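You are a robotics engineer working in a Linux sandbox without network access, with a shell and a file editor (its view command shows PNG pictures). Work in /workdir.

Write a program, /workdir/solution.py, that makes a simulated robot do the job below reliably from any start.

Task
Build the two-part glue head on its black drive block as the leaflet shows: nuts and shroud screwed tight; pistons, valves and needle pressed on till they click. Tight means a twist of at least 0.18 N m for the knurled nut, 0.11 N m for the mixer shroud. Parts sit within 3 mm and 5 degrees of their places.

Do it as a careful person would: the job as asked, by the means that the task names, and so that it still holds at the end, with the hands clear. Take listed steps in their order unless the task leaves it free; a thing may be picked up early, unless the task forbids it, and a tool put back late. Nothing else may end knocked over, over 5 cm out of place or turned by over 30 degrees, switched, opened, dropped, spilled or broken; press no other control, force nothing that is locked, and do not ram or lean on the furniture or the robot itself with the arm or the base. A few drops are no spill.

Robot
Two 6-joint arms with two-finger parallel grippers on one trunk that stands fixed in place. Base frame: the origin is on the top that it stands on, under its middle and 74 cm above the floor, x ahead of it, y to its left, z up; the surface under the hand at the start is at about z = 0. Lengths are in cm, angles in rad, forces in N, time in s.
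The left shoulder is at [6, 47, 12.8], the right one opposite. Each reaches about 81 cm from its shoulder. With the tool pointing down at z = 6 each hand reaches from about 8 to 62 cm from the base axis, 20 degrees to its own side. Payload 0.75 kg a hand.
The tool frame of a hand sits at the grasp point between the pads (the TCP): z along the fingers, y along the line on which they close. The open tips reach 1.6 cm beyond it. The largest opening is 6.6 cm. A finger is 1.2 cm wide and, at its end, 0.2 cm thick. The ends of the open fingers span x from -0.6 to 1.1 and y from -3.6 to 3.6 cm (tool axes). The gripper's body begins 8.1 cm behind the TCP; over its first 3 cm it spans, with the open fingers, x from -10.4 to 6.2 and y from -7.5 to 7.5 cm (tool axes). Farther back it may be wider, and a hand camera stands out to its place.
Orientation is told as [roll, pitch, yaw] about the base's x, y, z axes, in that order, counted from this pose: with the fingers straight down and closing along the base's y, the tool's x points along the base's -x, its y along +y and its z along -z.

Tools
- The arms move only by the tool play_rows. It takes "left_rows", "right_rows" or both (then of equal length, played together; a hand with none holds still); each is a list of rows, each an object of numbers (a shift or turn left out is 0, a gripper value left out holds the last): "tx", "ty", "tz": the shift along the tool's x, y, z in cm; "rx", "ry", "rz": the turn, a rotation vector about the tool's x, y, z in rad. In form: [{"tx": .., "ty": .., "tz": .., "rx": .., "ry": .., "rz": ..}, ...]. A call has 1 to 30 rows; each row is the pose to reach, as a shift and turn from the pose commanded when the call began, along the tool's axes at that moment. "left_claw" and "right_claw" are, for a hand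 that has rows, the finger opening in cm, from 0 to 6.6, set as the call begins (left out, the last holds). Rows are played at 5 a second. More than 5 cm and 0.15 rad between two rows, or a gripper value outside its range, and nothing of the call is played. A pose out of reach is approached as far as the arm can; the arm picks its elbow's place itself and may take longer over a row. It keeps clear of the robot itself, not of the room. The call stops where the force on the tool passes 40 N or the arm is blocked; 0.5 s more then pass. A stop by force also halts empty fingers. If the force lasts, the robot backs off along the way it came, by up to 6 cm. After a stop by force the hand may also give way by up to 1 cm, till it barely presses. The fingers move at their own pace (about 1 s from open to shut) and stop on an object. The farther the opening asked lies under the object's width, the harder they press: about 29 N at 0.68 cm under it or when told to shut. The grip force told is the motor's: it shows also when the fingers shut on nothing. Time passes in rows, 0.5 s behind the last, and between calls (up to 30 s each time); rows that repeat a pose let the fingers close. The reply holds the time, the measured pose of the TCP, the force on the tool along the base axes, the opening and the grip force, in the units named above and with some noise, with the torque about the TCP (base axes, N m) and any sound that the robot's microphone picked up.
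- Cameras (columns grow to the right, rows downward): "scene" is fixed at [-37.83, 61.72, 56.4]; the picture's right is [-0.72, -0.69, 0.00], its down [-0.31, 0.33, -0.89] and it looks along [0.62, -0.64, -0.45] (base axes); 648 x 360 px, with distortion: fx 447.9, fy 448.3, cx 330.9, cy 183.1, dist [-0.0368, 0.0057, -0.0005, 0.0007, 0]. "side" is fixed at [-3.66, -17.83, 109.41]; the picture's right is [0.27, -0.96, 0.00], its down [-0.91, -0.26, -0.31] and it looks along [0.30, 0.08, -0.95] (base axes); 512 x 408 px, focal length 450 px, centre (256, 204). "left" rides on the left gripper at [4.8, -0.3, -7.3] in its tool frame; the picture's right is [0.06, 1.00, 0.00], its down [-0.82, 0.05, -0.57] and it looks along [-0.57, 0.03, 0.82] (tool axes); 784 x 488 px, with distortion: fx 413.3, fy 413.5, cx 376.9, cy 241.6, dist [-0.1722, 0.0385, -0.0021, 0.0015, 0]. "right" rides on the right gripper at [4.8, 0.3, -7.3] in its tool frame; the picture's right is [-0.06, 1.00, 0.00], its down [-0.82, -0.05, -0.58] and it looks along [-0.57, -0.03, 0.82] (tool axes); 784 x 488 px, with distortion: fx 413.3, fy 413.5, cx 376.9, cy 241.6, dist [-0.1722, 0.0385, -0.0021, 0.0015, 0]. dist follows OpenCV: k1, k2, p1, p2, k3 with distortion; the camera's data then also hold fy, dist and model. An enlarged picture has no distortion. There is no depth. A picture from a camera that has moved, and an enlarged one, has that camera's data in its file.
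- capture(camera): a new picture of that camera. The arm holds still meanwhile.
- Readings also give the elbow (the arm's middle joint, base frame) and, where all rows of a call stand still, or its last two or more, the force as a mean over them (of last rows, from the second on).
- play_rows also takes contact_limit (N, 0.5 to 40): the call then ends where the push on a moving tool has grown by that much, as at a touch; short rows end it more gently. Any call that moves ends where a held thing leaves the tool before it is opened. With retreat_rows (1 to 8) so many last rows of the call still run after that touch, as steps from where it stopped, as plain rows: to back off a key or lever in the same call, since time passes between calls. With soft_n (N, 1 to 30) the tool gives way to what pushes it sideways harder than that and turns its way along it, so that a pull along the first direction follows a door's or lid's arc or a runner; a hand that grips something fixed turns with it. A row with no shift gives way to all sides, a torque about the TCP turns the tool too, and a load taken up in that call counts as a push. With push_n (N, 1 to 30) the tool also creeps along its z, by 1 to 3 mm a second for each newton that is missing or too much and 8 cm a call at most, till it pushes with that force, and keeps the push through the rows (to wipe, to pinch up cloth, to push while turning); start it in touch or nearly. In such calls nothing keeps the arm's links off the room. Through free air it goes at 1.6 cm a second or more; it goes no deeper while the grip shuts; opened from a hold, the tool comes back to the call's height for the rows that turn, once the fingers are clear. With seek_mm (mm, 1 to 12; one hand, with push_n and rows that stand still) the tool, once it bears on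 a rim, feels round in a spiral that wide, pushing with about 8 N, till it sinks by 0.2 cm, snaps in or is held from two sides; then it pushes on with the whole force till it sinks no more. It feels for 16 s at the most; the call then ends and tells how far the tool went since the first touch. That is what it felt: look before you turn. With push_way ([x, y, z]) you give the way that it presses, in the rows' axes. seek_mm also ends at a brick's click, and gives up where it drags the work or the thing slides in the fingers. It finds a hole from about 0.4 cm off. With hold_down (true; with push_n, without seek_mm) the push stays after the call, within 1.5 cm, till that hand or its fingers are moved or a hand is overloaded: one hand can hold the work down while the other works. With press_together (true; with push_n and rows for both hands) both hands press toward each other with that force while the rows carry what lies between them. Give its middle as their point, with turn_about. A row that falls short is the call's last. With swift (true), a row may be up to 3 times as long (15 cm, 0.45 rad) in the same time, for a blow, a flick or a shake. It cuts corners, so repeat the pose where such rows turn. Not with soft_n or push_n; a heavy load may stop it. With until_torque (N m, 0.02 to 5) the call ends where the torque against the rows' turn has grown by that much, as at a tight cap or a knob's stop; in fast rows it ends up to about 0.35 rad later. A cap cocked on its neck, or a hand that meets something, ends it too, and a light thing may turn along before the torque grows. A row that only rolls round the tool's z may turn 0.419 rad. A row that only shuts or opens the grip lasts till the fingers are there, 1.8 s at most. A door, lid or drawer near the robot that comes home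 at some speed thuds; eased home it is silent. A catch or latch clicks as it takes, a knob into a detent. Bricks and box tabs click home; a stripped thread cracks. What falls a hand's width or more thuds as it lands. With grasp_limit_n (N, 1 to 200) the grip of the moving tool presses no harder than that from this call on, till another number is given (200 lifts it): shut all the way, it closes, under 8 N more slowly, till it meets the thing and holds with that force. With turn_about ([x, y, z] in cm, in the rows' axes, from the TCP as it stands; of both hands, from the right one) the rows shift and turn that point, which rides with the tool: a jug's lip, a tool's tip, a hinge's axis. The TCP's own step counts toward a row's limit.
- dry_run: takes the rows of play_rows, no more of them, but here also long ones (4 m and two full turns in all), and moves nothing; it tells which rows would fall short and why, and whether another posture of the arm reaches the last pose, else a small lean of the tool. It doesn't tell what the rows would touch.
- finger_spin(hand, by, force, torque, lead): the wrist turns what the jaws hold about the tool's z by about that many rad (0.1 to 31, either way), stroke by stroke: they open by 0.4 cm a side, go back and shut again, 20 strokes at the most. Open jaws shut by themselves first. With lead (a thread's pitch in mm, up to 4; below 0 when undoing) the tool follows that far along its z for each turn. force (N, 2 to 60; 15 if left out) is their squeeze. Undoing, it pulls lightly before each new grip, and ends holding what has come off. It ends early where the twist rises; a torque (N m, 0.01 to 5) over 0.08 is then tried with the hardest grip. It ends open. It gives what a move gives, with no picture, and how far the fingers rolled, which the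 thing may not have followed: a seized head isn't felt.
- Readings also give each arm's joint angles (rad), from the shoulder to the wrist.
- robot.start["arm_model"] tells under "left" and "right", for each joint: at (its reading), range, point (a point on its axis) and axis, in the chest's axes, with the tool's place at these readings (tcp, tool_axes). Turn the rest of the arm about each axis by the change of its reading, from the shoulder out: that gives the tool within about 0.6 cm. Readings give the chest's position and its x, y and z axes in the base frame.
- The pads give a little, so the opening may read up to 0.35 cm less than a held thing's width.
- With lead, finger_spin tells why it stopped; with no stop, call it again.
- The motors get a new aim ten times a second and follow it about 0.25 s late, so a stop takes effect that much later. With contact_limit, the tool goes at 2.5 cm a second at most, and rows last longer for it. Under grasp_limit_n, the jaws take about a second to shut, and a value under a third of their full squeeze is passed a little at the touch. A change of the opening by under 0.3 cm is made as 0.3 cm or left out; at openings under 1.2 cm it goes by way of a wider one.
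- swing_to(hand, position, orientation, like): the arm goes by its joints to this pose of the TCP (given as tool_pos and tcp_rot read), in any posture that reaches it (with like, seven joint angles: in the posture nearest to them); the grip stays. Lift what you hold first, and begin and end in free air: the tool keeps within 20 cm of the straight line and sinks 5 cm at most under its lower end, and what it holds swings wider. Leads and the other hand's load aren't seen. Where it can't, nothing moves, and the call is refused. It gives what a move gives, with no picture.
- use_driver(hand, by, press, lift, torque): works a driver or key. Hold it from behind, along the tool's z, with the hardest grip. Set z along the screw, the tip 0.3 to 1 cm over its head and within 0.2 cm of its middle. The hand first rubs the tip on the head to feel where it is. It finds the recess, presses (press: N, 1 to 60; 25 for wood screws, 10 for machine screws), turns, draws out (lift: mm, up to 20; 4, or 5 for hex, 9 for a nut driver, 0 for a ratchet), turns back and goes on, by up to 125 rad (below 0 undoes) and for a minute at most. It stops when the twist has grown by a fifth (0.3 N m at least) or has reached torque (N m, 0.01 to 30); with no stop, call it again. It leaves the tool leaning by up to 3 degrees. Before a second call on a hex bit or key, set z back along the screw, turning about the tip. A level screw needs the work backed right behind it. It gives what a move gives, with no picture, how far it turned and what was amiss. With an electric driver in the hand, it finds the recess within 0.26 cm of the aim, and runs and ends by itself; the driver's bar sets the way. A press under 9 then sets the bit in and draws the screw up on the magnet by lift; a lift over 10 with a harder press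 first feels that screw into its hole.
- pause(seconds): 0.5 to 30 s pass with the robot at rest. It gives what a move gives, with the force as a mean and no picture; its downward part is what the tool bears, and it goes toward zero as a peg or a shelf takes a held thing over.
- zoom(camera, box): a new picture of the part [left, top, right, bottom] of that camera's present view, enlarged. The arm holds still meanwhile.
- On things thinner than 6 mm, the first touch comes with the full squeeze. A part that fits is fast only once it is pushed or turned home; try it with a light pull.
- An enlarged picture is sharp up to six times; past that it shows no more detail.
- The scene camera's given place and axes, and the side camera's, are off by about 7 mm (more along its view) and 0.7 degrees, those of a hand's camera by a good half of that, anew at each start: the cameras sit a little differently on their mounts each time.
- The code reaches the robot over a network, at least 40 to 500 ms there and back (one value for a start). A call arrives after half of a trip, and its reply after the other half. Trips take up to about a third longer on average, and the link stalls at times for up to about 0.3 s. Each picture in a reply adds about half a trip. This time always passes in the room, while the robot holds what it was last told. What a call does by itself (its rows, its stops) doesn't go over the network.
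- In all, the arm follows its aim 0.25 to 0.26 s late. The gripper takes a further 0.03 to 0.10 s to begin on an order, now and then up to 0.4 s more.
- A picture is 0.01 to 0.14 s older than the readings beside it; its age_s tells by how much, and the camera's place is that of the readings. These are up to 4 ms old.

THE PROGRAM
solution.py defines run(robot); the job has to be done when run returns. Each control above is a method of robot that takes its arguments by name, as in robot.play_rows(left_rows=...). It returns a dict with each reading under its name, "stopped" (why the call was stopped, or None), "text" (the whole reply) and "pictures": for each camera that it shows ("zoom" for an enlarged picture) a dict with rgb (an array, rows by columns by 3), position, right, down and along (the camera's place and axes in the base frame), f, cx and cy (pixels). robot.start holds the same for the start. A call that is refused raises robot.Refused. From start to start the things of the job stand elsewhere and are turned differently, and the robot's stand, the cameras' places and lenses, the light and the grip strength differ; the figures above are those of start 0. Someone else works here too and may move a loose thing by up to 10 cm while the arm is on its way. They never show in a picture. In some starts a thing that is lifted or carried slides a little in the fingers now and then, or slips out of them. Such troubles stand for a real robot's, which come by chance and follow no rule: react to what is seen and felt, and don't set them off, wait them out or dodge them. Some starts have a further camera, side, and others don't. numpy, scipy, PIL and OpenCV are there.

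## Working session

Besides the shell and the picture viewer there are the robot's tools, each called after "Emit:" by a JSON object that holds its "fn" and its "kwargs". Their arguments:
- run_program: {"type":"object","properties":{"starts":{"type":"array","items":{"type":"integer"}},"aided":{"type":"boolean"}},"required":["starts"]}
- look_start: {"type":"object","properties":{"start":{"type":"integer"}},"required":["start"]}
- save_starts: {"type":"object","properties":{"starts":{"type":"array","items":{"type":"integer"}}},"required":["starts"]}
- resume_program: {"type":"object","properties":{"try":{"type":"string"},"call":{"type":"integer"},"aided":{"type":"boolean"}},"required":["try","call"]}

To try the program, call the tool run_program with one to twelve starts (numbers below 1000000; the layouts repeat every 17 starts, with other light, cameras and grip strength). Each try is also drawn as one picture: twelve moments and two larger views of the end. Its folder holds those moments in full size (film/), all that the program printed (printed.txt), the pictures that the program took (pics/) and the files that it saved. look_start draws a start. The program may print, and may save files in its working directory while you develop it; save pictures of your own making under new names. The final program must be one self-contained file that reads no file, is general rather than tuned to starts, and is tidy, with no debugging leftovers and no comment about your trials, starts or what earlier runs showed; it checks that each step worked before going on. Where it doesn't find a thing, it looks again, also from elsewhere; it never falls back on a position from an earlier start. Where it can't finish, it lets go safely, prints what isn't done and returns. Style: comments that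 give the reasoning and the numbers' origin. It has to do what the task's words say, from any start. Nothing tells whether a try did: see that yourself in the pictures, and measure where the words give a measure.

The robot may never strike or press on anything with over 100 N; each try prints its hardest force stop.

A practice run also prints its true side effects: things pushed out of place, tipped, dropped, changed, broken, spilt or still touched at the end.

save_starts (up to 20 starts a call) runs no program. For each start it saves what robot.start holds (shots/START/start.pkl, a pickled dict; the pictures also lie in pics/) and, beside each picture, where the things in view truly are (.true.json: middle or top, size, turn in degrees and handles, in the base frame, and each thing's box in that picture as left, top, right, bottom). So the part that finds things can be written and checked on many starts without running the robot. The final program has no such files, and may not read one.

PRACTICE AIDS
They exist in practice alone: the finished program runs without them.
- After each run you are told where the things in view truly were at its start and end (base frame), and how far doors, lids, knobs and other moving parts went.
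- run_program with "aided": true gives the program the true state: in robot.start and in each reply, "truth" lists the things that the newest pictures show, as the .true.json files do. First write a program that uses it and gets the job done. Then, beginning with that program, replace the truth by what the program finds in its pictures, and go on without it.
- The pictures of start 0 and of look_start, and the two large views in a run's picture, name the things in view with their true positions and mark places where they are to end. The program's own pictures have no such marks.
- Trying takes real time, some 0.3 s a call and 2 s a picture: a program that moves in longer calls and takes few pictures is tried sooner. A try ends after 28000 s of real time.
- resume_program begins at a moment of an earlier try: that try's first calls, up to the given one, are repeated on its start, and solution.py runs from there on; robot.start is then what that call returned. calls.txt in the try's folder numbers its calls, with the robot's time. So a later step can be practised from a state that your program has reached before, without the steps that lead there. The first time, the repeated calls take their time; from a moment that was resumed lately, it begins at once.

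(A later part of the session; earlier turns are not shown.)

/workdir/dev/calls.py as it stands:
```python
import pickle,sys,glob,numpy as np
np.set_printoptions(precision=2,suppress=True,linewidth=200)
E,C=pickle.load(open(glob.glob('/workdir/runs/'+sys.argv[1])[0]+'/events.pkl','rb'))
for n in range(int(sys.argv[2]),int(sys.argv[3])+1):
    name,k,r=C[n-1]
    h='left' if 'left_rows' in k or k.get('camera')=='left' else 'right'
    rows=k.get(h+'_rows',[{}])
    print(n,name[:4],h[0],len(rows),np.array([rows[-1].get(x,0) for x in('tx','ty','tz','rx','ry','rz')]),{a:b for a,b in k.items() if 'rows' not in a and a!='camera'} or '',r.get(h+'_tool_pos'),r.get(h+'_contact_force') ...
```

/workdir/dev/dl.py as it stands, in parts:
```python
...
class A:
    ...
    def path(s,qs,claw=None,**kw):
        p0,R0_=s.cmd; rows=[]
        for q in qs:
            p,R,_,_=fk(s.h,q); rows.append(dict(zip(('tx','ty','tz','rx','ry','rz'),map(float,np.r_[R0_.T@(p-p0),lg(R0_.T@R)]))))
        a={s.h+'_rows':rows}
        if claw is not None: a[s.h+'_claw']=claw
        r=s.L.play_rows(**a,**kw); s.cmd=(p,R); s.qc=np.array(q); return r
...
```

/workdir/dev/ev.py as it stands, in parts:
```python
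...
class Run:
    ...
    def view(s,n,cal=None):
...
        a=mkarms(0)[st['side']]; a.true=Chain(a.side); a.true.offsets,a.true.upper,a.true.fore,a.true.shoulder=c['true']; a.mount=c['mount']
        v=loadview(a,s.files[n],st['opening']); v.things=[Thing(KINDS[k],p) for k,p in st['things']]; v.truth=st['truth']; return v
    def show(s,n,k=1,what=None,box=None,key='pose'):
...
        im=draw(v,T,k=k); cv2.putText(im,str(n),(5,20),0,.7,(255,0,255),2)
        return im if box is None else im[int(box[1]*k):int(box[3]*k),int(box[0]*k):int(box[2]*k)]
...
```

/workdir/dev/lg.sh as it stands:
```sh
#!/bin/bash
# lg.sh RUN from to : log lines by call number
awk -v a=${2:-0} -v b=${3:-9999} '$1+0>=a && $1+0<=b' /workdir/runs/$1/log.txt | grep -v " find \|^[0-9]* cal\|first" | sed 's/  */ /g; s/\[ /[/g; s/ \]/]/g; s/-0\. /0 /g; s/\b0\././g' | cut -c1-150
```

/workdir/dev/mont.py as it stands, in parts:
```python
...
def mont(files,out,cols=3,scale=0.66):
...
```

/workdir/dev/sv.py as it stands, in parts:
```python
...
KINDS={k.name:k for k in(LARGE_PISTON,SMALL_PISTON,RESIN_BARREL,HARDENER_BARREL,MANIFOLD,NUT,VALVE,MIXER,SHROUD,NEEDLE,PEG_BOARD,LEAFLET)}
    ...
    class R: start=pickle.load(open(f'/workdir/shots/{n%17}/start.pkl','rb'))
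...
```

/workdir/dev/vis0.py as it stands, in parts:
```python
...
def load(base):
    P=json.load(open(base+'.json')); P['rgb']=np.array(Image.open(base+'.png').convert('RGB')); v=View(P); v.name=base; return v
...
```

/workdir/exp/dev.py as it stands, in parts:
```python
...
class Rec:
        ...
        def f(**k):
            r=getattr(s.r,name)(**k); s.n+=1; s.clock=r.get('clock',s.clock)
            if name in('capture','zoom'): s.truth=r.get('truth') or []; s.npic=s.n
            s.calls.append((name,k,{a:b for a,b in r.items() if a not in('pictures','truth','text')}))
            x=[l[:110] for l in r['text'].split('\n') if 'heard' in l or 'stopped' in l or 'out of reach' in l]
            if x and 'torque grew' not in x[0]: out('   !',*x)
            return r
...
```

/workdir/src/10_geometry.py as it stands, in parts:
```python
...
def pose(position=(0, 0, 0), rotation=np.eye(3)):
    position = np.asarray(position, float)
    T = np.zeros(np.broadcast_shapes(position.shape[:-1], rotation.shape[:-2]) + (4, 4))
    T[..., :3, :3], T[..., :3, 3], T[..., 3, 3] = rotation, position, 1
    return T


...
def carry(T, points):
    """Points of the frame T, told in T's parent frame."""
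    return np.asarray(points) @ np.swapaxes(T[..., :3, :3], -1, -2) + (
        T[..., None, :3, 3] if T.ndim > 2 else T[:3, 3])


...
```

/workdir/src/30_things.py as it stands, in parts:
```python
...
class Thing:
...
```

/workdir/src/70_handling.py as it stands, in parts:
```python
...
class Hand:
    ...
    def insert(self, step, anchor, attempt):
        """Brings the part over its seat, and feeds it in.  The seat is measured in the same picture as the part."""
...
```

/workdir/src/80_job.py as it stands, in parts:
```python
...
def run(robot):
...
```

```bash
cd /workdir; dev/lg.sh 027_start9 125 235 | grep -v "down\|anchor"; head -c 1500 runs/027_start9/log.txt | grep "recal\|cal q" | tr '\n' ' '; cd dev; OMP_NUM_THREADS=1 python3 ev.py 027_start9 2 0.9 80 106 149 160
```

```text
126 before q .52 a 52 [-.14 -.06 -.02] [0 -.1 -.] err [-.15 .03 -.11] tilt 180/0 
132 gripped 1.81 [-.02 .09 -.03] B 0
136 in hand q .55 a 60 [.1 .01 -.21] [0 2.8 .1] err [.08 .13 -.02] tilt 87/91 
142 PLAN small piston [22. -33. .96] right lean -68 cost 4.1 (1.1 1.2) seat
144 before q .78 a 48 [-.02 -.03 -.01] [0 -1. -.2] err [.09 .15 -.05] tilt 89/90 
148 gripped 1.81 [.04 -.06 .08] B 1
151 in hand q .63 a 54 [-.02 . .2] [-.1 3.4 .3] err [-.15 .03 -.24] tilt 3/177 
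154 entry [. -.01 1.04] [-.1 .2] B -1 1.78 
156 shove [.05 .05 .9] [-.3 .2] B 13 1.78 
156 TROUBLE Trouble('it did not go in')
160 in hand q .62 a 54 [0 0 .01] [. .2 -.] err [-.16 .04 -.18] tilt 0/180 
164 entry [-.02 .02 1.05] [-.2 .] B -2 1.78 
166 shove [.03 .13 .86] [.1 .2] B 9 1.78 
166 TROUBLE Trouble('it did not go in')
170 in hand q .63 a 54 [-.01 0 .01] [. -.4 -.] err [-.11 .03 -.15] tilt 1/179 
178 entry [-.04 .04 .95] [-.4 -.3] B 1 1.78 
180 shove [-.11 .07 .86] [.2 .8] B 12 1.78 
180 TROUBLE Trouble('it did not go in')
184 in hand q .62 a 54 [.01 .01 -.01] [-.1 .5 .2] err [-.12 -.03 -.23] tilt 0/180 
192 entry [-.04 .05 .98] [-.5 -.3] B -0 1.78 
194 shove [-.05 .1 .85] [.1 .7] B 10 1.78 
194 TROUBLE Trouble('it did not go in')
206 TROUBLE Trouble('it does not go in')
206 PLAN small piston [22.08 -33.02 .85] right lean -68 cost 4.5 (1.5 1.2) seat
208 before q .77 a 50 [.01 .02 .02] [0 -3. -.] err [.04 .18 -.04] tilt 90/90 
212 gripped 1.81 [-.03 -.14 -.] B -2
215 in hand q .62 a 60 [.01 0 .01] [.1 .9 -.3] err [-.1 .04 -.14] tilt 1/179 
219 entry [-.01 -.02 1.13] [-.1 .2] B 0 1.81 
221 shove [.03 .13 .87] [-.3 .6] B 14 1.81 
221 TROUBLE Trouble('it did not go in')
225 in hand q .56 a 60 [.01 0 .] [0 .8 .1] err [-.14 .01 -.2] tilt 1/179 
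229 entry [.01 .02 .95] [-.2 .1] B 0 1.81 
231 shove [.18 .25 .84] [.2 -.1] B 11 1.81 
231 TROUBLE Trouble('it did not go in')
235 in hand q .66 a 60 [-.01 . .] [0 -.7 .1] err [-.08 .07 -.13] tilt 1/179 
5 cal q 0.65 a 301 7 cal q 0.65 a 298 9 cal q 0.62 a 270 11 cal q 0.63 a 319 13 cal q 0.66 a 355 15 cal q 0.61 a 319 32 cal q 0.63 a 309 34 cal q 0.59 a 304 36 cal q 0.61 a 354 38 cal q 0.58 a 310 40 cal q 0.63 a 340 42 cal q 0.57 a 348 54 recal 21 [1.09 1.78 2.58] Traceback (most recent call last):
  File "/workdir/dev/ev.py", line 20, in <module>
    r=Run(sys.argv[1]); mont([r.show(int(n)) for n in sys.argv[4:]],'/tmp/a.png',int(sys.argv[2]),float(sys.argv[3]))
                              ~~~~~~^^^^^^^^
  File "/workdir/dev/ev.py", line 16, in show
    v=s.view(n); T=[Thing(KINDS[e[2]['kind']],e[2][key]) for e in s.E if e[1]['n']==n and e[0] not in('picture','creep') and (what is None or e[0]==what)]
  File "/workdir/dev/ev.py", line 12, in view
    st=s.event(n)[1]; c=st if cal is None else [e[1] for e in s.E if e[1].get('side')==st['side'] and e[1]['n']>=cal][0]
       ~~~~~~~^^^
  File "/workdir/dev/ev.py", line 10, in event
    def event(s,n,what=None): return [e for e in s.E if e[1]['n']==n and e[0]!='creep' and (what is None or e[0]==what)][-1]
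                                     ~~~~~~~~~~~~~~~~~~~~~~~~~~~~~~~~~~~~~~~~~~~~~~~~~~~~~~~~~~~~~~~~~~~~~~~~~~~~~~~~~~~^^^^
IndexError: list index out of range
```

```bash
cd /workdir/dev; cat > /tmp/v.py <<'E'
import sys; sys.path.insert(0,'/workdir/dev')
from ev import *
r=Run('027_start9'); B=(230,20,560,290)
mont([r.show(n,1.5,box=B) for n in (80,92,106,126,144,160)],'/tmp/a.png',3,1.)
E
OMP_NUM_THREADS=1 python3 /tmp/v.py; cd ..; python3 dev/calls.py 027_start9 106 116
```

```text
106 capt l 1 [0 0 0 0 0 0]  None None None  
107 play l 1 [-0.34 -0.07  1.73  0.    0.05 -0.  ]  [19.73, 3.73, 8.5] [-4.3, 13.3, -2.6] 2.63  
108 play l 2 [-0.07 -0.01  0.56 -0.    0.01 -0.  ]  [19.63, 3.71, 7.93] [-3.4, 9.0, -1.0] 2.63  
109 play l 2 [-0.06  0.22  0.21 -0.01  0.   -0.  ]  [19.82, 3.75, 7.91] [-2.6, 7.3, 0.7] 2.63  
110 play l 2 [ 0.04 -0.25  0.26  0.01  0.01  0.  ]  [19.7, 3.84, 7.56] [-4.1, 10.3, -0.7] 2.63  
111 play l 2 [-0.05  0.02 -0.07 -0.   -0.    0.  ]  [19.7, 3.82, 7.56] [-3.0, 10.0, -0.9] 2.63  
112 play l 2 [-0.05  0.03 -0.06 -0.   -0.    0.  ]  [19.71, 3.81, 7.55] [-0.9, 6.0, 0.5] 2.63  
113 play l 2 [ 0.11 -0.02 -0.11  0.01 -0.04  0.  ]  [19.91, 3.59, 7.21] [6.0, -16.8, 2.8] 2.63  
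114 play l 4 [-0.13 -0.06  1.68 -0.    0.04 -0.  ]  [19.92, 3.57, 6.84] [3.1, -7.9, 6.6] 2.63  
115 play l 4 [-0.08 -0.02  0.49 -0.    0.    0.  ]  [19.92, 3.59, 6.63] [5.2, -13.0, 15.3] 2.63  
116 play l 4 [ 0.13 -0.08  0.58 -0.    0.    0.  ]  [19.94, 3.58, 6.55] [4.3, -11.3, 19.6] 2.63  snap
```

View /tmp/a.png

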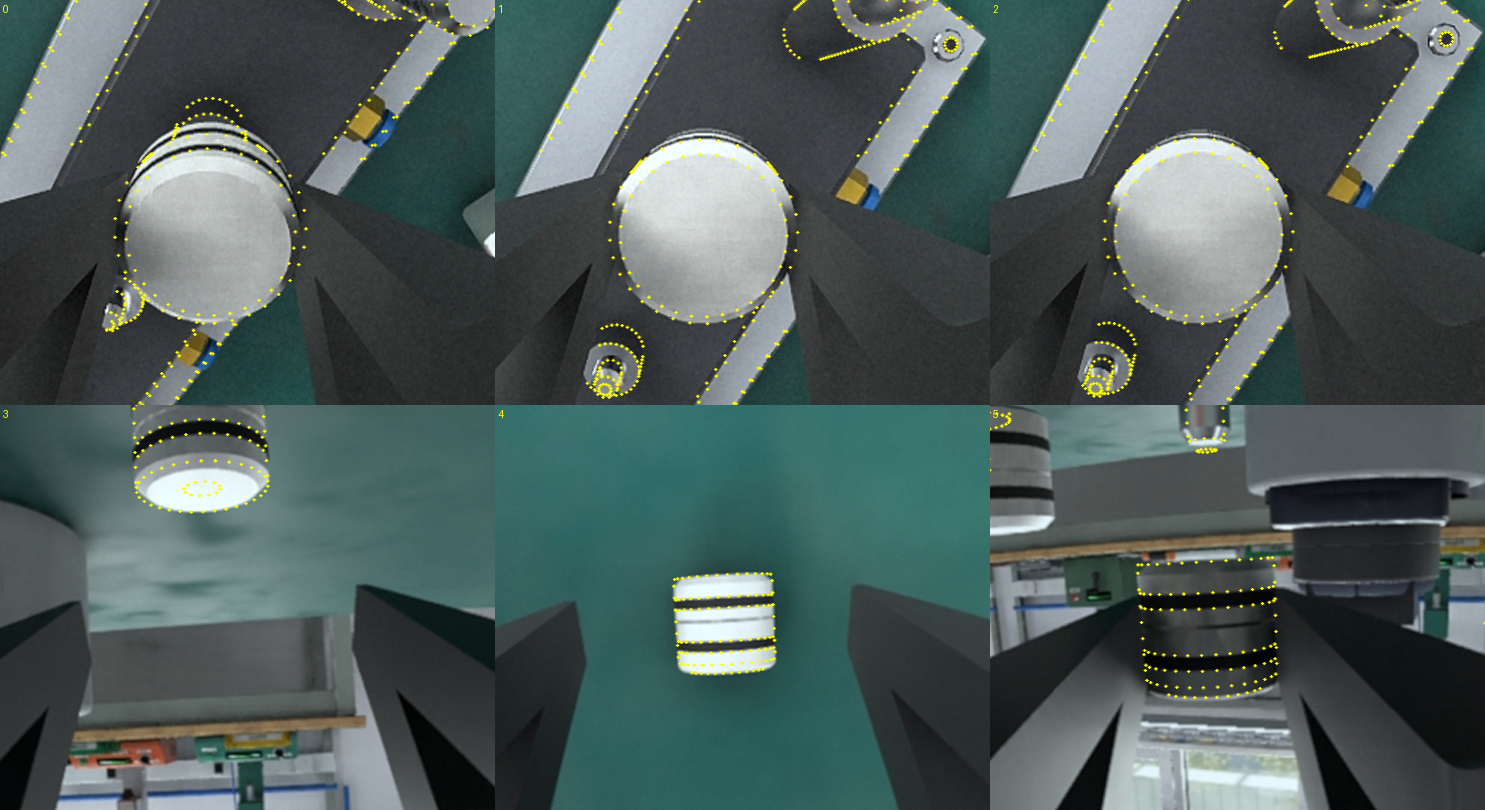

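```bash
cd /workdir
python3 dev/calls.py 027_start6 548 556; grep "^183\|^186" runs/027_start10/calls.txt | cut -c1-400; python3 - <<'E'
import pickle
E,C=pickle.load(open('/workdir/runs/027_start10/events.pkl','rb'))
for n in(183,184,186,189): print(C[n-1][2]['left_joint angles'],C[n-1][2]['left_tcp_rot'])
E,C=pickle.load(open('/workdir/runs/027_start6/events.pkl','rb'))
for n in(552,553,555): print(C[n-1][2]['right_joint angles'],C[n-1][2]['right_tcp_rot'])
E
dev/lg.sh 027_start8 440 470 ; grep -h "stroke\|twist" runs/027_start[01347]/log.txt | awk '$NF<2.2' | sed 's/  */ /g' | head -40
```

```text
548 capt r 1 [0 0 0 0 0 0]  None None None  
549 play r 4 [ 0.04  0.01  5.41 -0.01 -0.02  0.01]  [19.48, -8.59, 18.1] [-0.1, 2.3, 4.9] 3.16  
550 play r 2 [ 0.14 -0.04  0.46  0.   -0.   -0.  ]  [19.48, -8.43, 17.52] [-0.1, -1.7, 2.8] 3.16  
551 play r 2 [ 0.07  0.13  0.13 -0.    0.   -0.  ]  [19.61, -8.28, 17.34] [1.2, 3.7, 4.3] 3.16  
552 play r 2 [-0.16  0.05  0.21 -0.   -0.01  0.  ]  [19.61, -8.45, 17.07] [1.6, 4.5, 3.7] 3.16  
553 play r 19 [0.  0.  0.  0.  0.  5.5] {'right_claw': 0.0, 'until_torque': 0.07, 'grasp_limit_n': 14} [19.54, -8.37, 17.01] [1.2, 3.4, 1.6] 2.08  
554 play r 17 [ 0.   0.   0.   0.   0.  -5.5] {'right_claw': 3.12} [19.48, -8.47, 16.88] [2.4, 6.7, 4.1] 3.08  
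555 play r 19 [0.  0.  0.  0.  0.  5.5] {'right_claw': 0.0, 'until_torque': 0.07, 'grasp_limit_n': 14} [18.38, -7.57, 16.87] [2.4, 7.4, 5.5] 1.46 stopped in row 18 (right hand): the held thing left the tool; the commanded pose is now the measured one 
556 play r 2 [ 0.1   0.13 -0.92 -0.02  0.01 -0.  ]  [18.38, -7.59, 16.87] [0.6, 2.8, -9.9] 1.43  
183 312.5 s play_rows
186 314.9 s play_rows
[1.269, -0.454, 0.0, 2.609, 0.229, 1.107, 0.904] [-0.016, 0.231, -0.251]
[1.26, -0.429, 0.0, 2.63, 0.236, 1.065, 0.878] [-0.019, 0.232, -0.255]
[1.257, -0.398, 0.0, 2.646, 0.243, 1.018, 0.864] [-0.019, 0.232, -0.255]
[1.272, -0.405, 0.0, 2.649, 0.236, 1.009, 0.885] [-0.021, 0.22, -0.251]
[1.213, 0.187, 0.0, 1.522, 0.04, 1.445, -2.751] [-0.031, -0.028, -2.325]
[1.215, 0.19, 0.0, 1.522, 0.038, 1.445, 2.745] [-0.04, 0.002, -1.536]
[1.241, 0.195, 0.0, 1.52, 0.054, 1.428, 1.89] [-0.017, 0.049, -0.66]
440 before q .58 a 51 [0 .02 -.01] [. -.1 -.] err [.01 .21 -.06] tilt 0/0 
445 gripped .9 [-.07 .06 -.01] B -1
448 in hand q .28 a 72 [-.11 .03 -.01] [-.2 -4.3 -.] err [.04 .13 -.04] tilt 5/1 
448 TROUBLE Trouble('it is not seen in the fingers')
450 in hand q .28 a 72 [-.09 .03 -.04] [-.3 -4.4 -.] err [. .1 -.05] tilt 4/0 
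450 TROUBLE Trouble('it is not seen in the fingers')
465 TROUBLE Trouble('it is not seen in the fingers')
465 PLAN mixer tube [26.71 -36.95 3.3] right lean 0 cost .4 (.2 .2) seat
467 before q .62 a 50 [.01 .04 .01] [. 0 .] err [-.01 .2 -.09] tilt 0/0 
554 stroke 5.50 tw 0.02 [-0.06 0.03 -0.13] 2.07
556 stroke 10.97 tw -0.01 [-0.08 -0.03 -0.18] 2.13
558 stroke 16.46 tw 0.07 [-0.08 -0.09 -0.19] 2.07
561 stroke 19.32 tw -0.15 [-0.08 -0.09 -0.37] 2.08
570 twist 19.32 tw 0.13 [-0.13 -0.01 -0.52] 2.05
571 twist 19.32 tw 0.22 [-0.12 -0.03 -0.53] 2.05
572 twist 19.32 tw 0.25 [-0.12 -0.04 -0.53] 2.05
573 stroke 5.48 tw 0.00 [ 0.03 0.06 -0.09] 2.06
575 stroke 10.97 tw 0.01 [-0.04 0.13 -0.08] 2.06
578 stroke 16.45 tw 0.03 [-0.02 0.08 -0.32] 2.12
580 stroke 19.21 tw -0.16 [-0.05 0.06 -0.29] 2.1
590 twist 19.21 tw 0.22 [-0.07 0.13 -0.66] 2.04
591 twist 19.21 tw 0.20 [-0.07 0.13 -0.67] 2.04
540 stroke 5.49 tw 0.01 [-0.11 0.04 -0.12] 2.06
542 stroke 10.97 tw 0.02 [-0.1 -0.09 -0.28] 2.12
545 stroke 16.46 tw 0.03 [-0.15 0.08 -0.32] 2.06
547 stroke 19.14 tw -0.13 [-0.11 -0.03 -0.34] 2.06
555 twist 19.14 tw 0.20 [-0.01 -0.06 -0.58] 2.05
556 twist 19.14 tw 0.21 [-0.01 -0.07 -0.58] 2.05
568 stroke 5.50 tw -0.00 [-0.07 0.02 -0.04] 2.07
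571 stroke 10.99 tw 0.04 [-0.06 -0.04 -0.18] 2.13
576 stroke 16.48 tw 0.04 [-0.07 0.05 -0.41] 2.08
578 stroke 18.95 tw -0.17 [-0.07 -0.06 -0.35] 2.08
587 twist 18.95 tw 0.21 [-0.1 -0.01 -0.67] 2.08
588 twist 18.95 tw 0.22 [-0.1 -0.01 -0.67] 2.08
477 stroke 5.49 tw 0.01 [ 0.04 -0.04 -0.04] 2.07
479 stroke 10.98 tw 0.04 [-0.06 0.07 0.07] 2.07
484 stroke 16.47 tw 0.04 [ 0.1 -0.09 -0.28] 2.07
486 stroke 19.70 tw -0.10 [ 0.08 -0.01 -0.21] 2.07
493 twist 19.70 tw 0.21 [-0.04 -0.13 -0.47] 2.04
494 twist 19.70 tw 0.21 [-0.04 -0.13 -0.47] 2.04
```

```bash
cd /workdir; grep -h -A3 "PLAN mixer tube" runs/02[67]_*/log.txt | grep "in hand" | sed 's/  */ /g' | cut -c1-110 | head -14; cd dev; cat > /tmp/v.py <<'E'
import sys; sys.path.insert(0,'/workdir/dev')
from ev import *
ims=[]
for run in('027_start8','027_start7','027_start0'):
    r=Run(run); e=[e for e in r.E if e[0]=='in hand' and e[2]['kind']=='mixer tube'][-1 if run[-1]!='8' else 0]; n=e[1]['n']
    v=r.view(n); ims+=[cv2.resize(v.raw,None,fx=1.4,fy=1.4,interpolation=cv2.INTER_CUBIC)[100:620,400:660],r.show(n,1.4,'in hand')[100:620,400:660]]
mont(ims,'/tmp/a.png',6,1.)
E
OMP_NUM_THREADS=1 python3 /tmp/v.py
```

```text
194 in hand q 0.39 a 83 [-0.11 0. -0.14] [ 0.2 -0.8 0. ] err [ 0. 0.04 -0.21] tilt 1/1 
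221 in hand q 0.38 a 61 [-0.08 0.03 0.2 ] [-0.2 -0.2 -0. ] err [-0.02 0.06 -0.24] tilt 1/0 
275 in hand q 0.37 a 73 [-0.03 -0.01 0.04] [-0. -0.7 0. ] err [-0.02 -0.05 -0.16] tilt 1/0 
89 in hand q 0.46 a 82 [ 0.01 -0.02 -0.09] [ 0.3 -0.9 0. ] err [-0.08 0.09 0.04] tilt 1/0 
487 in hand q 0.36 a 81 [-0.11 -0.02 -0.08] [ 0.1 -0.9 0. ] err [-0.01 -0.02 -0.17] tilt 1/1 
498 in hand q 0.43 a 79 [-0.11 0.02 -0.18] [ 0.1 -4.3 0. ] err [ 0.08 -0.05 -0.05] tilt 4/1 
75 in hand q 0.39 a 76 [ 0.02 0.01 -0.11] [ 0.3 -1. 0. ] err [-0.11 0.07 -0.01] tilt 2/0 
494 in hand q 0.36 a 75 [ 0.07 0.02 -0.13] [-0.4 -1.3 -0. ] err [-0.08 -0.08 0. ] tilt 2/1 
514 in hand q 0.52 a 91 [-0.03 -0.01 0.01] [ 0.1 -0.5 -0. ] err [-0.06 -0.04 -0.13] tilt 1/0 
507 in hand q 0.35 a 79 [ 0.06 0. -0.09] [-0.1 -1.3 -0. ] err [-0.05 -0.1 -0.06] tilt 1/0 
426 in hand q 0.42 a 58 [-0.12 0.02 0.24] [ 0.3 -0.2 0.1] err [-0. -0.02 -0.35] tilt 0/1 
448 in hand q 0.28 a 72 [-0.11 0.03 -0.01] [-0.2 -4.3 -0. ] err [ 0.04 0.13 -0.04] tilt 5/1 
475 in hand q 0.28 a 73 [-0.14 0.03 -0.03] [-0.4 -3.9 -0. ] err [ 0.02 0.13 -0.06] tilt 4/0 
501 in hand q 0.30 a 72 [-0.19 0.03 0.14] [-0.4 -3.7 -0. ] err [ 0.01 0.15 -0.02] tilt 4/1 
```

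View /tmp/a.png

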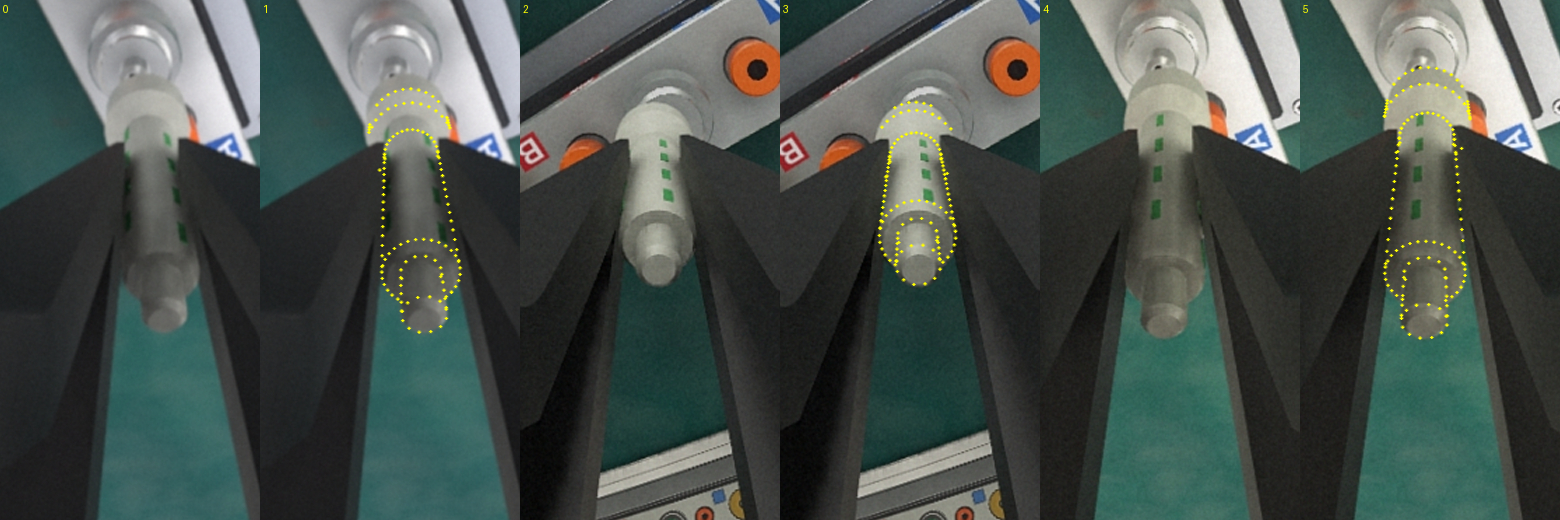

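```bash
cd /workdir/dev; cat > inh.py <<'E'
from ev import *
import re
def cases(pats):
    for pat in pats:
      for d in sorted(glob.glob('/workdir/runs/'+pat)):
        r=Run(os.path.basename(d)); last=None
        for e in r.E:
            if e[0]=='before': last=None
            if e[0]=='in hand':
                yield r,e,last is None; last=e
def truth_err(st,kind,where):
    B=[p for k,p in st['things'] if k=='drive block'][0]; b=B[:2,3]
    N=np.array([min((14.5,19.5,24.5),key=lambda x:abs(x-b[0])),min((-8,-3,2,7),key=lambda y:abs(y-b[1])),0]); A=B@pose(-N)
    t=[o for o in st['truth'] if o['name']==kind.name]
    if not t: return None,None
    m=Thing(kind,where).middle; o=min(t,key=lambda o:np.linalg.norm(carry(A,o['centre'])-m))
    return m-carry(A,o['centre'])+[0,0,.11],np.degrees(np.arccos(np.clip(where[2,2],-1,1)))-o['tilt']
if __name__=='__main__':
    for r,e,first in cases(sys.argv[1:]):
        k=KINDS[e[2]['kind']]; R=e[2]['frame'][:3,:3]
        (p,pt),(f,ft)=truth_err(e[1],k,e[2]['prior']),truth_err(e[1],k,e[2]['pose'])
        if p is None or not first: continue
        if max(np.linalg.norm(p),np.linalg.norm(f))>.3 or max(abs(pt),abs(ft))>2.6:
            print(r.d[-11:],e[1]['n'],k.name[:12],'lean %.0f'%np.degrees(np.arccos(-R[2,2])),'prior',(p@R).round(1),'%.0f'%pt,'fit',(f@R).round(1),'%.0f'%ft,'q %.2f'%e[2]['quality'])
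E
OMP_NUM_THREADS=1 python3 inh.py '026*' '027*' | sed 's/  */ /g'; cd ..;  dev/lg.sh 027_start1 400 460 | grep -v "down\|anchor"
```

```text
026_start12 216 dosing needl lean 0 prior [ 0.1 0. -0.1] -3 fit [ 0.1 -0. -0.1] -3 q 0.60
026_start12 235 dosing needl lean 69 prior [ 0.3 0. -0.2] -1 fit [ 0.2 0. -0.2] -0 q 0.61
/026_start2 76 check valve lean 15 prior [-0.2 0.1 -0.3] -1 fit [-0. 0.1 -0.1] 1 q 0.69
/026_start2 123 check valve lean 35 prior [-0. -0.1 -0. ] 0 fit [ 0.1 -0.2 0.1] 4 q 0.68
/026_start5 123 check valve lean 26 prior [ 0.4 0.3 -0.4] -3 fit [ 1. 0.2 -0.3] -12 q 0.19
/026_start5 166 check valve lean 35 prior [ 0.3 -0.1 0. ] -1 fit [ 0. -0.2 0.2] 4 q 0.68
/026_start5 233 check valve lean 46 prior [ 0.1 0.1 -0.2] -1 fit [-0.1 0.1 0.2] 4 q 0.60
/027_start0 361 check valve lean 36 prior [ 0.1 -0.1 -0.2] -3 fit [ 0. -0.1 0. ] 3 q 0.67
/027_start0 424 check valve lean 25 prior [ 0.2 0.1 -0.4] 1 fit [ 0.2 0.1 -0.2] 1 q 0.63
/027_start0 444 check valve lean 35 prior [-0.1 0. -0.2] -2 fit [-0. 0.1 0.2] 4 q 0.59
/027_start1 349 check valve lean 52 prior [-0.2 -0.1 -0.3] 4 fit [ 0.1 -0.1 -0.3] 1 q 0.65
/027_start1 428 check valve lean 69 prior [ 0.2 -0.1 -0.3] -1 fit [ 0.1 -0.1 -0.1] 0 q 0.69
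/027_start1 498 mixer tube lean 1 prior [0. 0. 0.1] -1 fit [-0.1 0. -0.1] 3 q 0.43
/027_start3 383 check valve lean 46 prior [ 0. 0. -0.1] -1 fit [-0. 0. 0.3] 4 q 0.57
/027_start3 419 check valve lean 67 prior [-0.1 -0.1 -0.2] -1 fit [-0. -0.1 -0.1] 4 q 0.68
/027_start4 96 check valve lean 2 prior [ 0.2 -0.1 0.3] -0 fit [-0. -0.1 -0. ] 0 q 0.62
/027_start4 432 check valve lean 36 prior [-0.1 0.1 -0.2] -1 fit [-0. 0.1 -0. ] 3 q 0.63
/027_start6 119 small piston lean 35 prior [ 0. -0. -0.] -3 fit [ 0.1 -0. 0.2] -2 q 0.64
/027_start6 384 check valve lean 68 prior [ 0. -0.1 -0.1] 0 fit [ 0.1 -0.1 -0.1] 3 q 0.65
/027_start6 420 check valve lean 35 prior [ 0. 0.1 -0.1] -1 fit [0.1 0.1 0.1] 4 q 0.66
/027_start6 464 check valve lean 45 prior [-0.1 0.1 -0.1] 0 fit [-0. 0.1 0.4] 8 q 0.67
/027_start7 72 dosing needl lean 28 prior [-0.1 0.1 0. ] -4 fit [-0. 0.1 -0.1] 1 q 0.64
/027_start7 116 small piston lean 12 prior [ 0. 0. -0.1] 0 fit [-0.1 -0. -0. ] 5 q 0.49
/027_start7 219 knurled nut lean 24 prior [ 0. -0. 0.] 0 fit [-0.1 -0.1 0. ] 3 q 0.71
/027_start8 340 check valve lean 34 prior [-0.2 -0.1 -0.1] -1 fit [-0.1 -0.1 0.1] 4 q 0.67
/027_start8 396 check valve lean 68 prior [ 0. 0. -0.1] -3 fit [0. 0.1 0. ] -0 q 0.67
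/027_start8 448 mixer tube lean 1 prior [-0. -0. -0.1] -0 fit [-0.1 0. -0.1] 4 q 0.28
/027_start8 475 mixer tube lean 0 prior [ 0. 0. -0.] 0 fit [-0.1 0. -0. ] 4 q 0.28
/027_start8 501 mixer tube lean 0 prior [ 0.1 0. -0.2] -1 fit [-0.1 0. -0.1] 3 q 0.30
/027_start8 527 mixer tube lean 0 prior [ 0.2 0. -0.5] -1 fit [ 0.1 0. -0.1] -1 q 0.26
/027_start8 553 mixer tube lean 0 prior [ 0.2 -0. -0.7] -1 fit [-0. -0. -0.6] 0 q 0.26
/027_start8 578 mixer tube lean 0 prior [ 0.3 0. -1. ] -1 fit [-0. 0. -0.7] 0 q 0.25
/027_start9 80 large piston lean 0 prior [ 0.3 -0. 0.2] 0 fit [ 0. -0. -0.1] 15 q 0.48
/027_start9 136 small piston lean 35 prior [-0.1 0.1 0.1] -1 fit [-0. 0.1 -0.1] -4 q 0.55
/027_start9 151 small piston lean 68 prior [0.1 0. 0. ] -177 fit [0.1 0. 0.2] -174 q 0.63
/027_start9 215 small piston lean 68 prior [-0. 0. 0.1] -179 fit [-0. -0. 0.1] -178 q 0.62
/027_start9 282 small piston lean 68 prior [0.1 0.1 0. ] -180 fit [0.1 0.1 0.2] -179 q 0.62
/027_start9 348 small piston lean 68 prior [0. 0. 0.] -179 fit [0. 0. 0.2] -178 q 0.62
/027_start9 411 small piston lean 68 prior [-0. 0.1 0. ] -178 fit [-0. 0.1 0.2] -177 q 0.62
/027_start9 481 small piston lean 68 prior [0. 0.1 0. ] -179 fit [-0. 0.1 0.2] -178 q 0.62
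/027_start9 546 small piston lean 68 prior [ 0. -0. 0.1] -179 fit [ 0. -0. 0.1] -177 q 0.63
402 DONE check valve 731.9
402 PLAN check valve [37.95 -27.98 .68] right lean 35 cost 9.6 (2.9 .5) ('stand', array([37. , 1.5]))
405 before q .70 a 64 [.01 .15 -.01] [0 -2.1 -5.] err [-.07 .07 -.03] tilt 88/88 
410 gripped 1.37 [.06 .02 .06] B 1
412 ! stopped in row 4 (right hand): the held thing left the tool; the commanded pose is now the measured one
413 TROUBLE Lost('it slipped out of the fingers')
417 PLAN check valve [35.2 -28.66 .66] right lean -68 cost 13.4 (2.2 3.8) ('stand', array([20.5, -22.5]))
419 before q .60 a 57 [0 .09 .18] [. 1.2 -5.] err [-.05 .08 .04] tilt 89/88 
425 gripped 1.37 [.13 .05 .04] B -1
428 in hand q .69 a 70 [-.16 -.03 .23] [-.5 2.1 1.2] err [.04 .1 -.14] tilt 2/2 
438 TROUBLE Trouble('it has slid too far in the fingers')
438 PLAN check valve [35.24 -28.76 .66] right lean 45 cost 10.8 (3.8 .6) ('stand', array([37. , 1.5]))
441 before q .73 a 69 [.17 .01 .06] [0 -2.5 -.4] err [-.1 .11 .02] tilt 88/88 
446 gripped 1.37 [.08 -.01 .07] B -2
449 in hand q .60 a 64 [-.08 -.03 .13] [.3 .1 .3] err [0 -.04 -.01] tilt 0/1 
455 PLAN check valve [37. 1.5 1.4] left lean 0 cost 1.2 (.4 .8) seat
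458 before q .01 a 54 [-.02 -.01 -.] [0 0 -.] err [1.58 -5.39 -.1] tilt 0/0 
458 TROUBLE Lost('it is not where it was')
```

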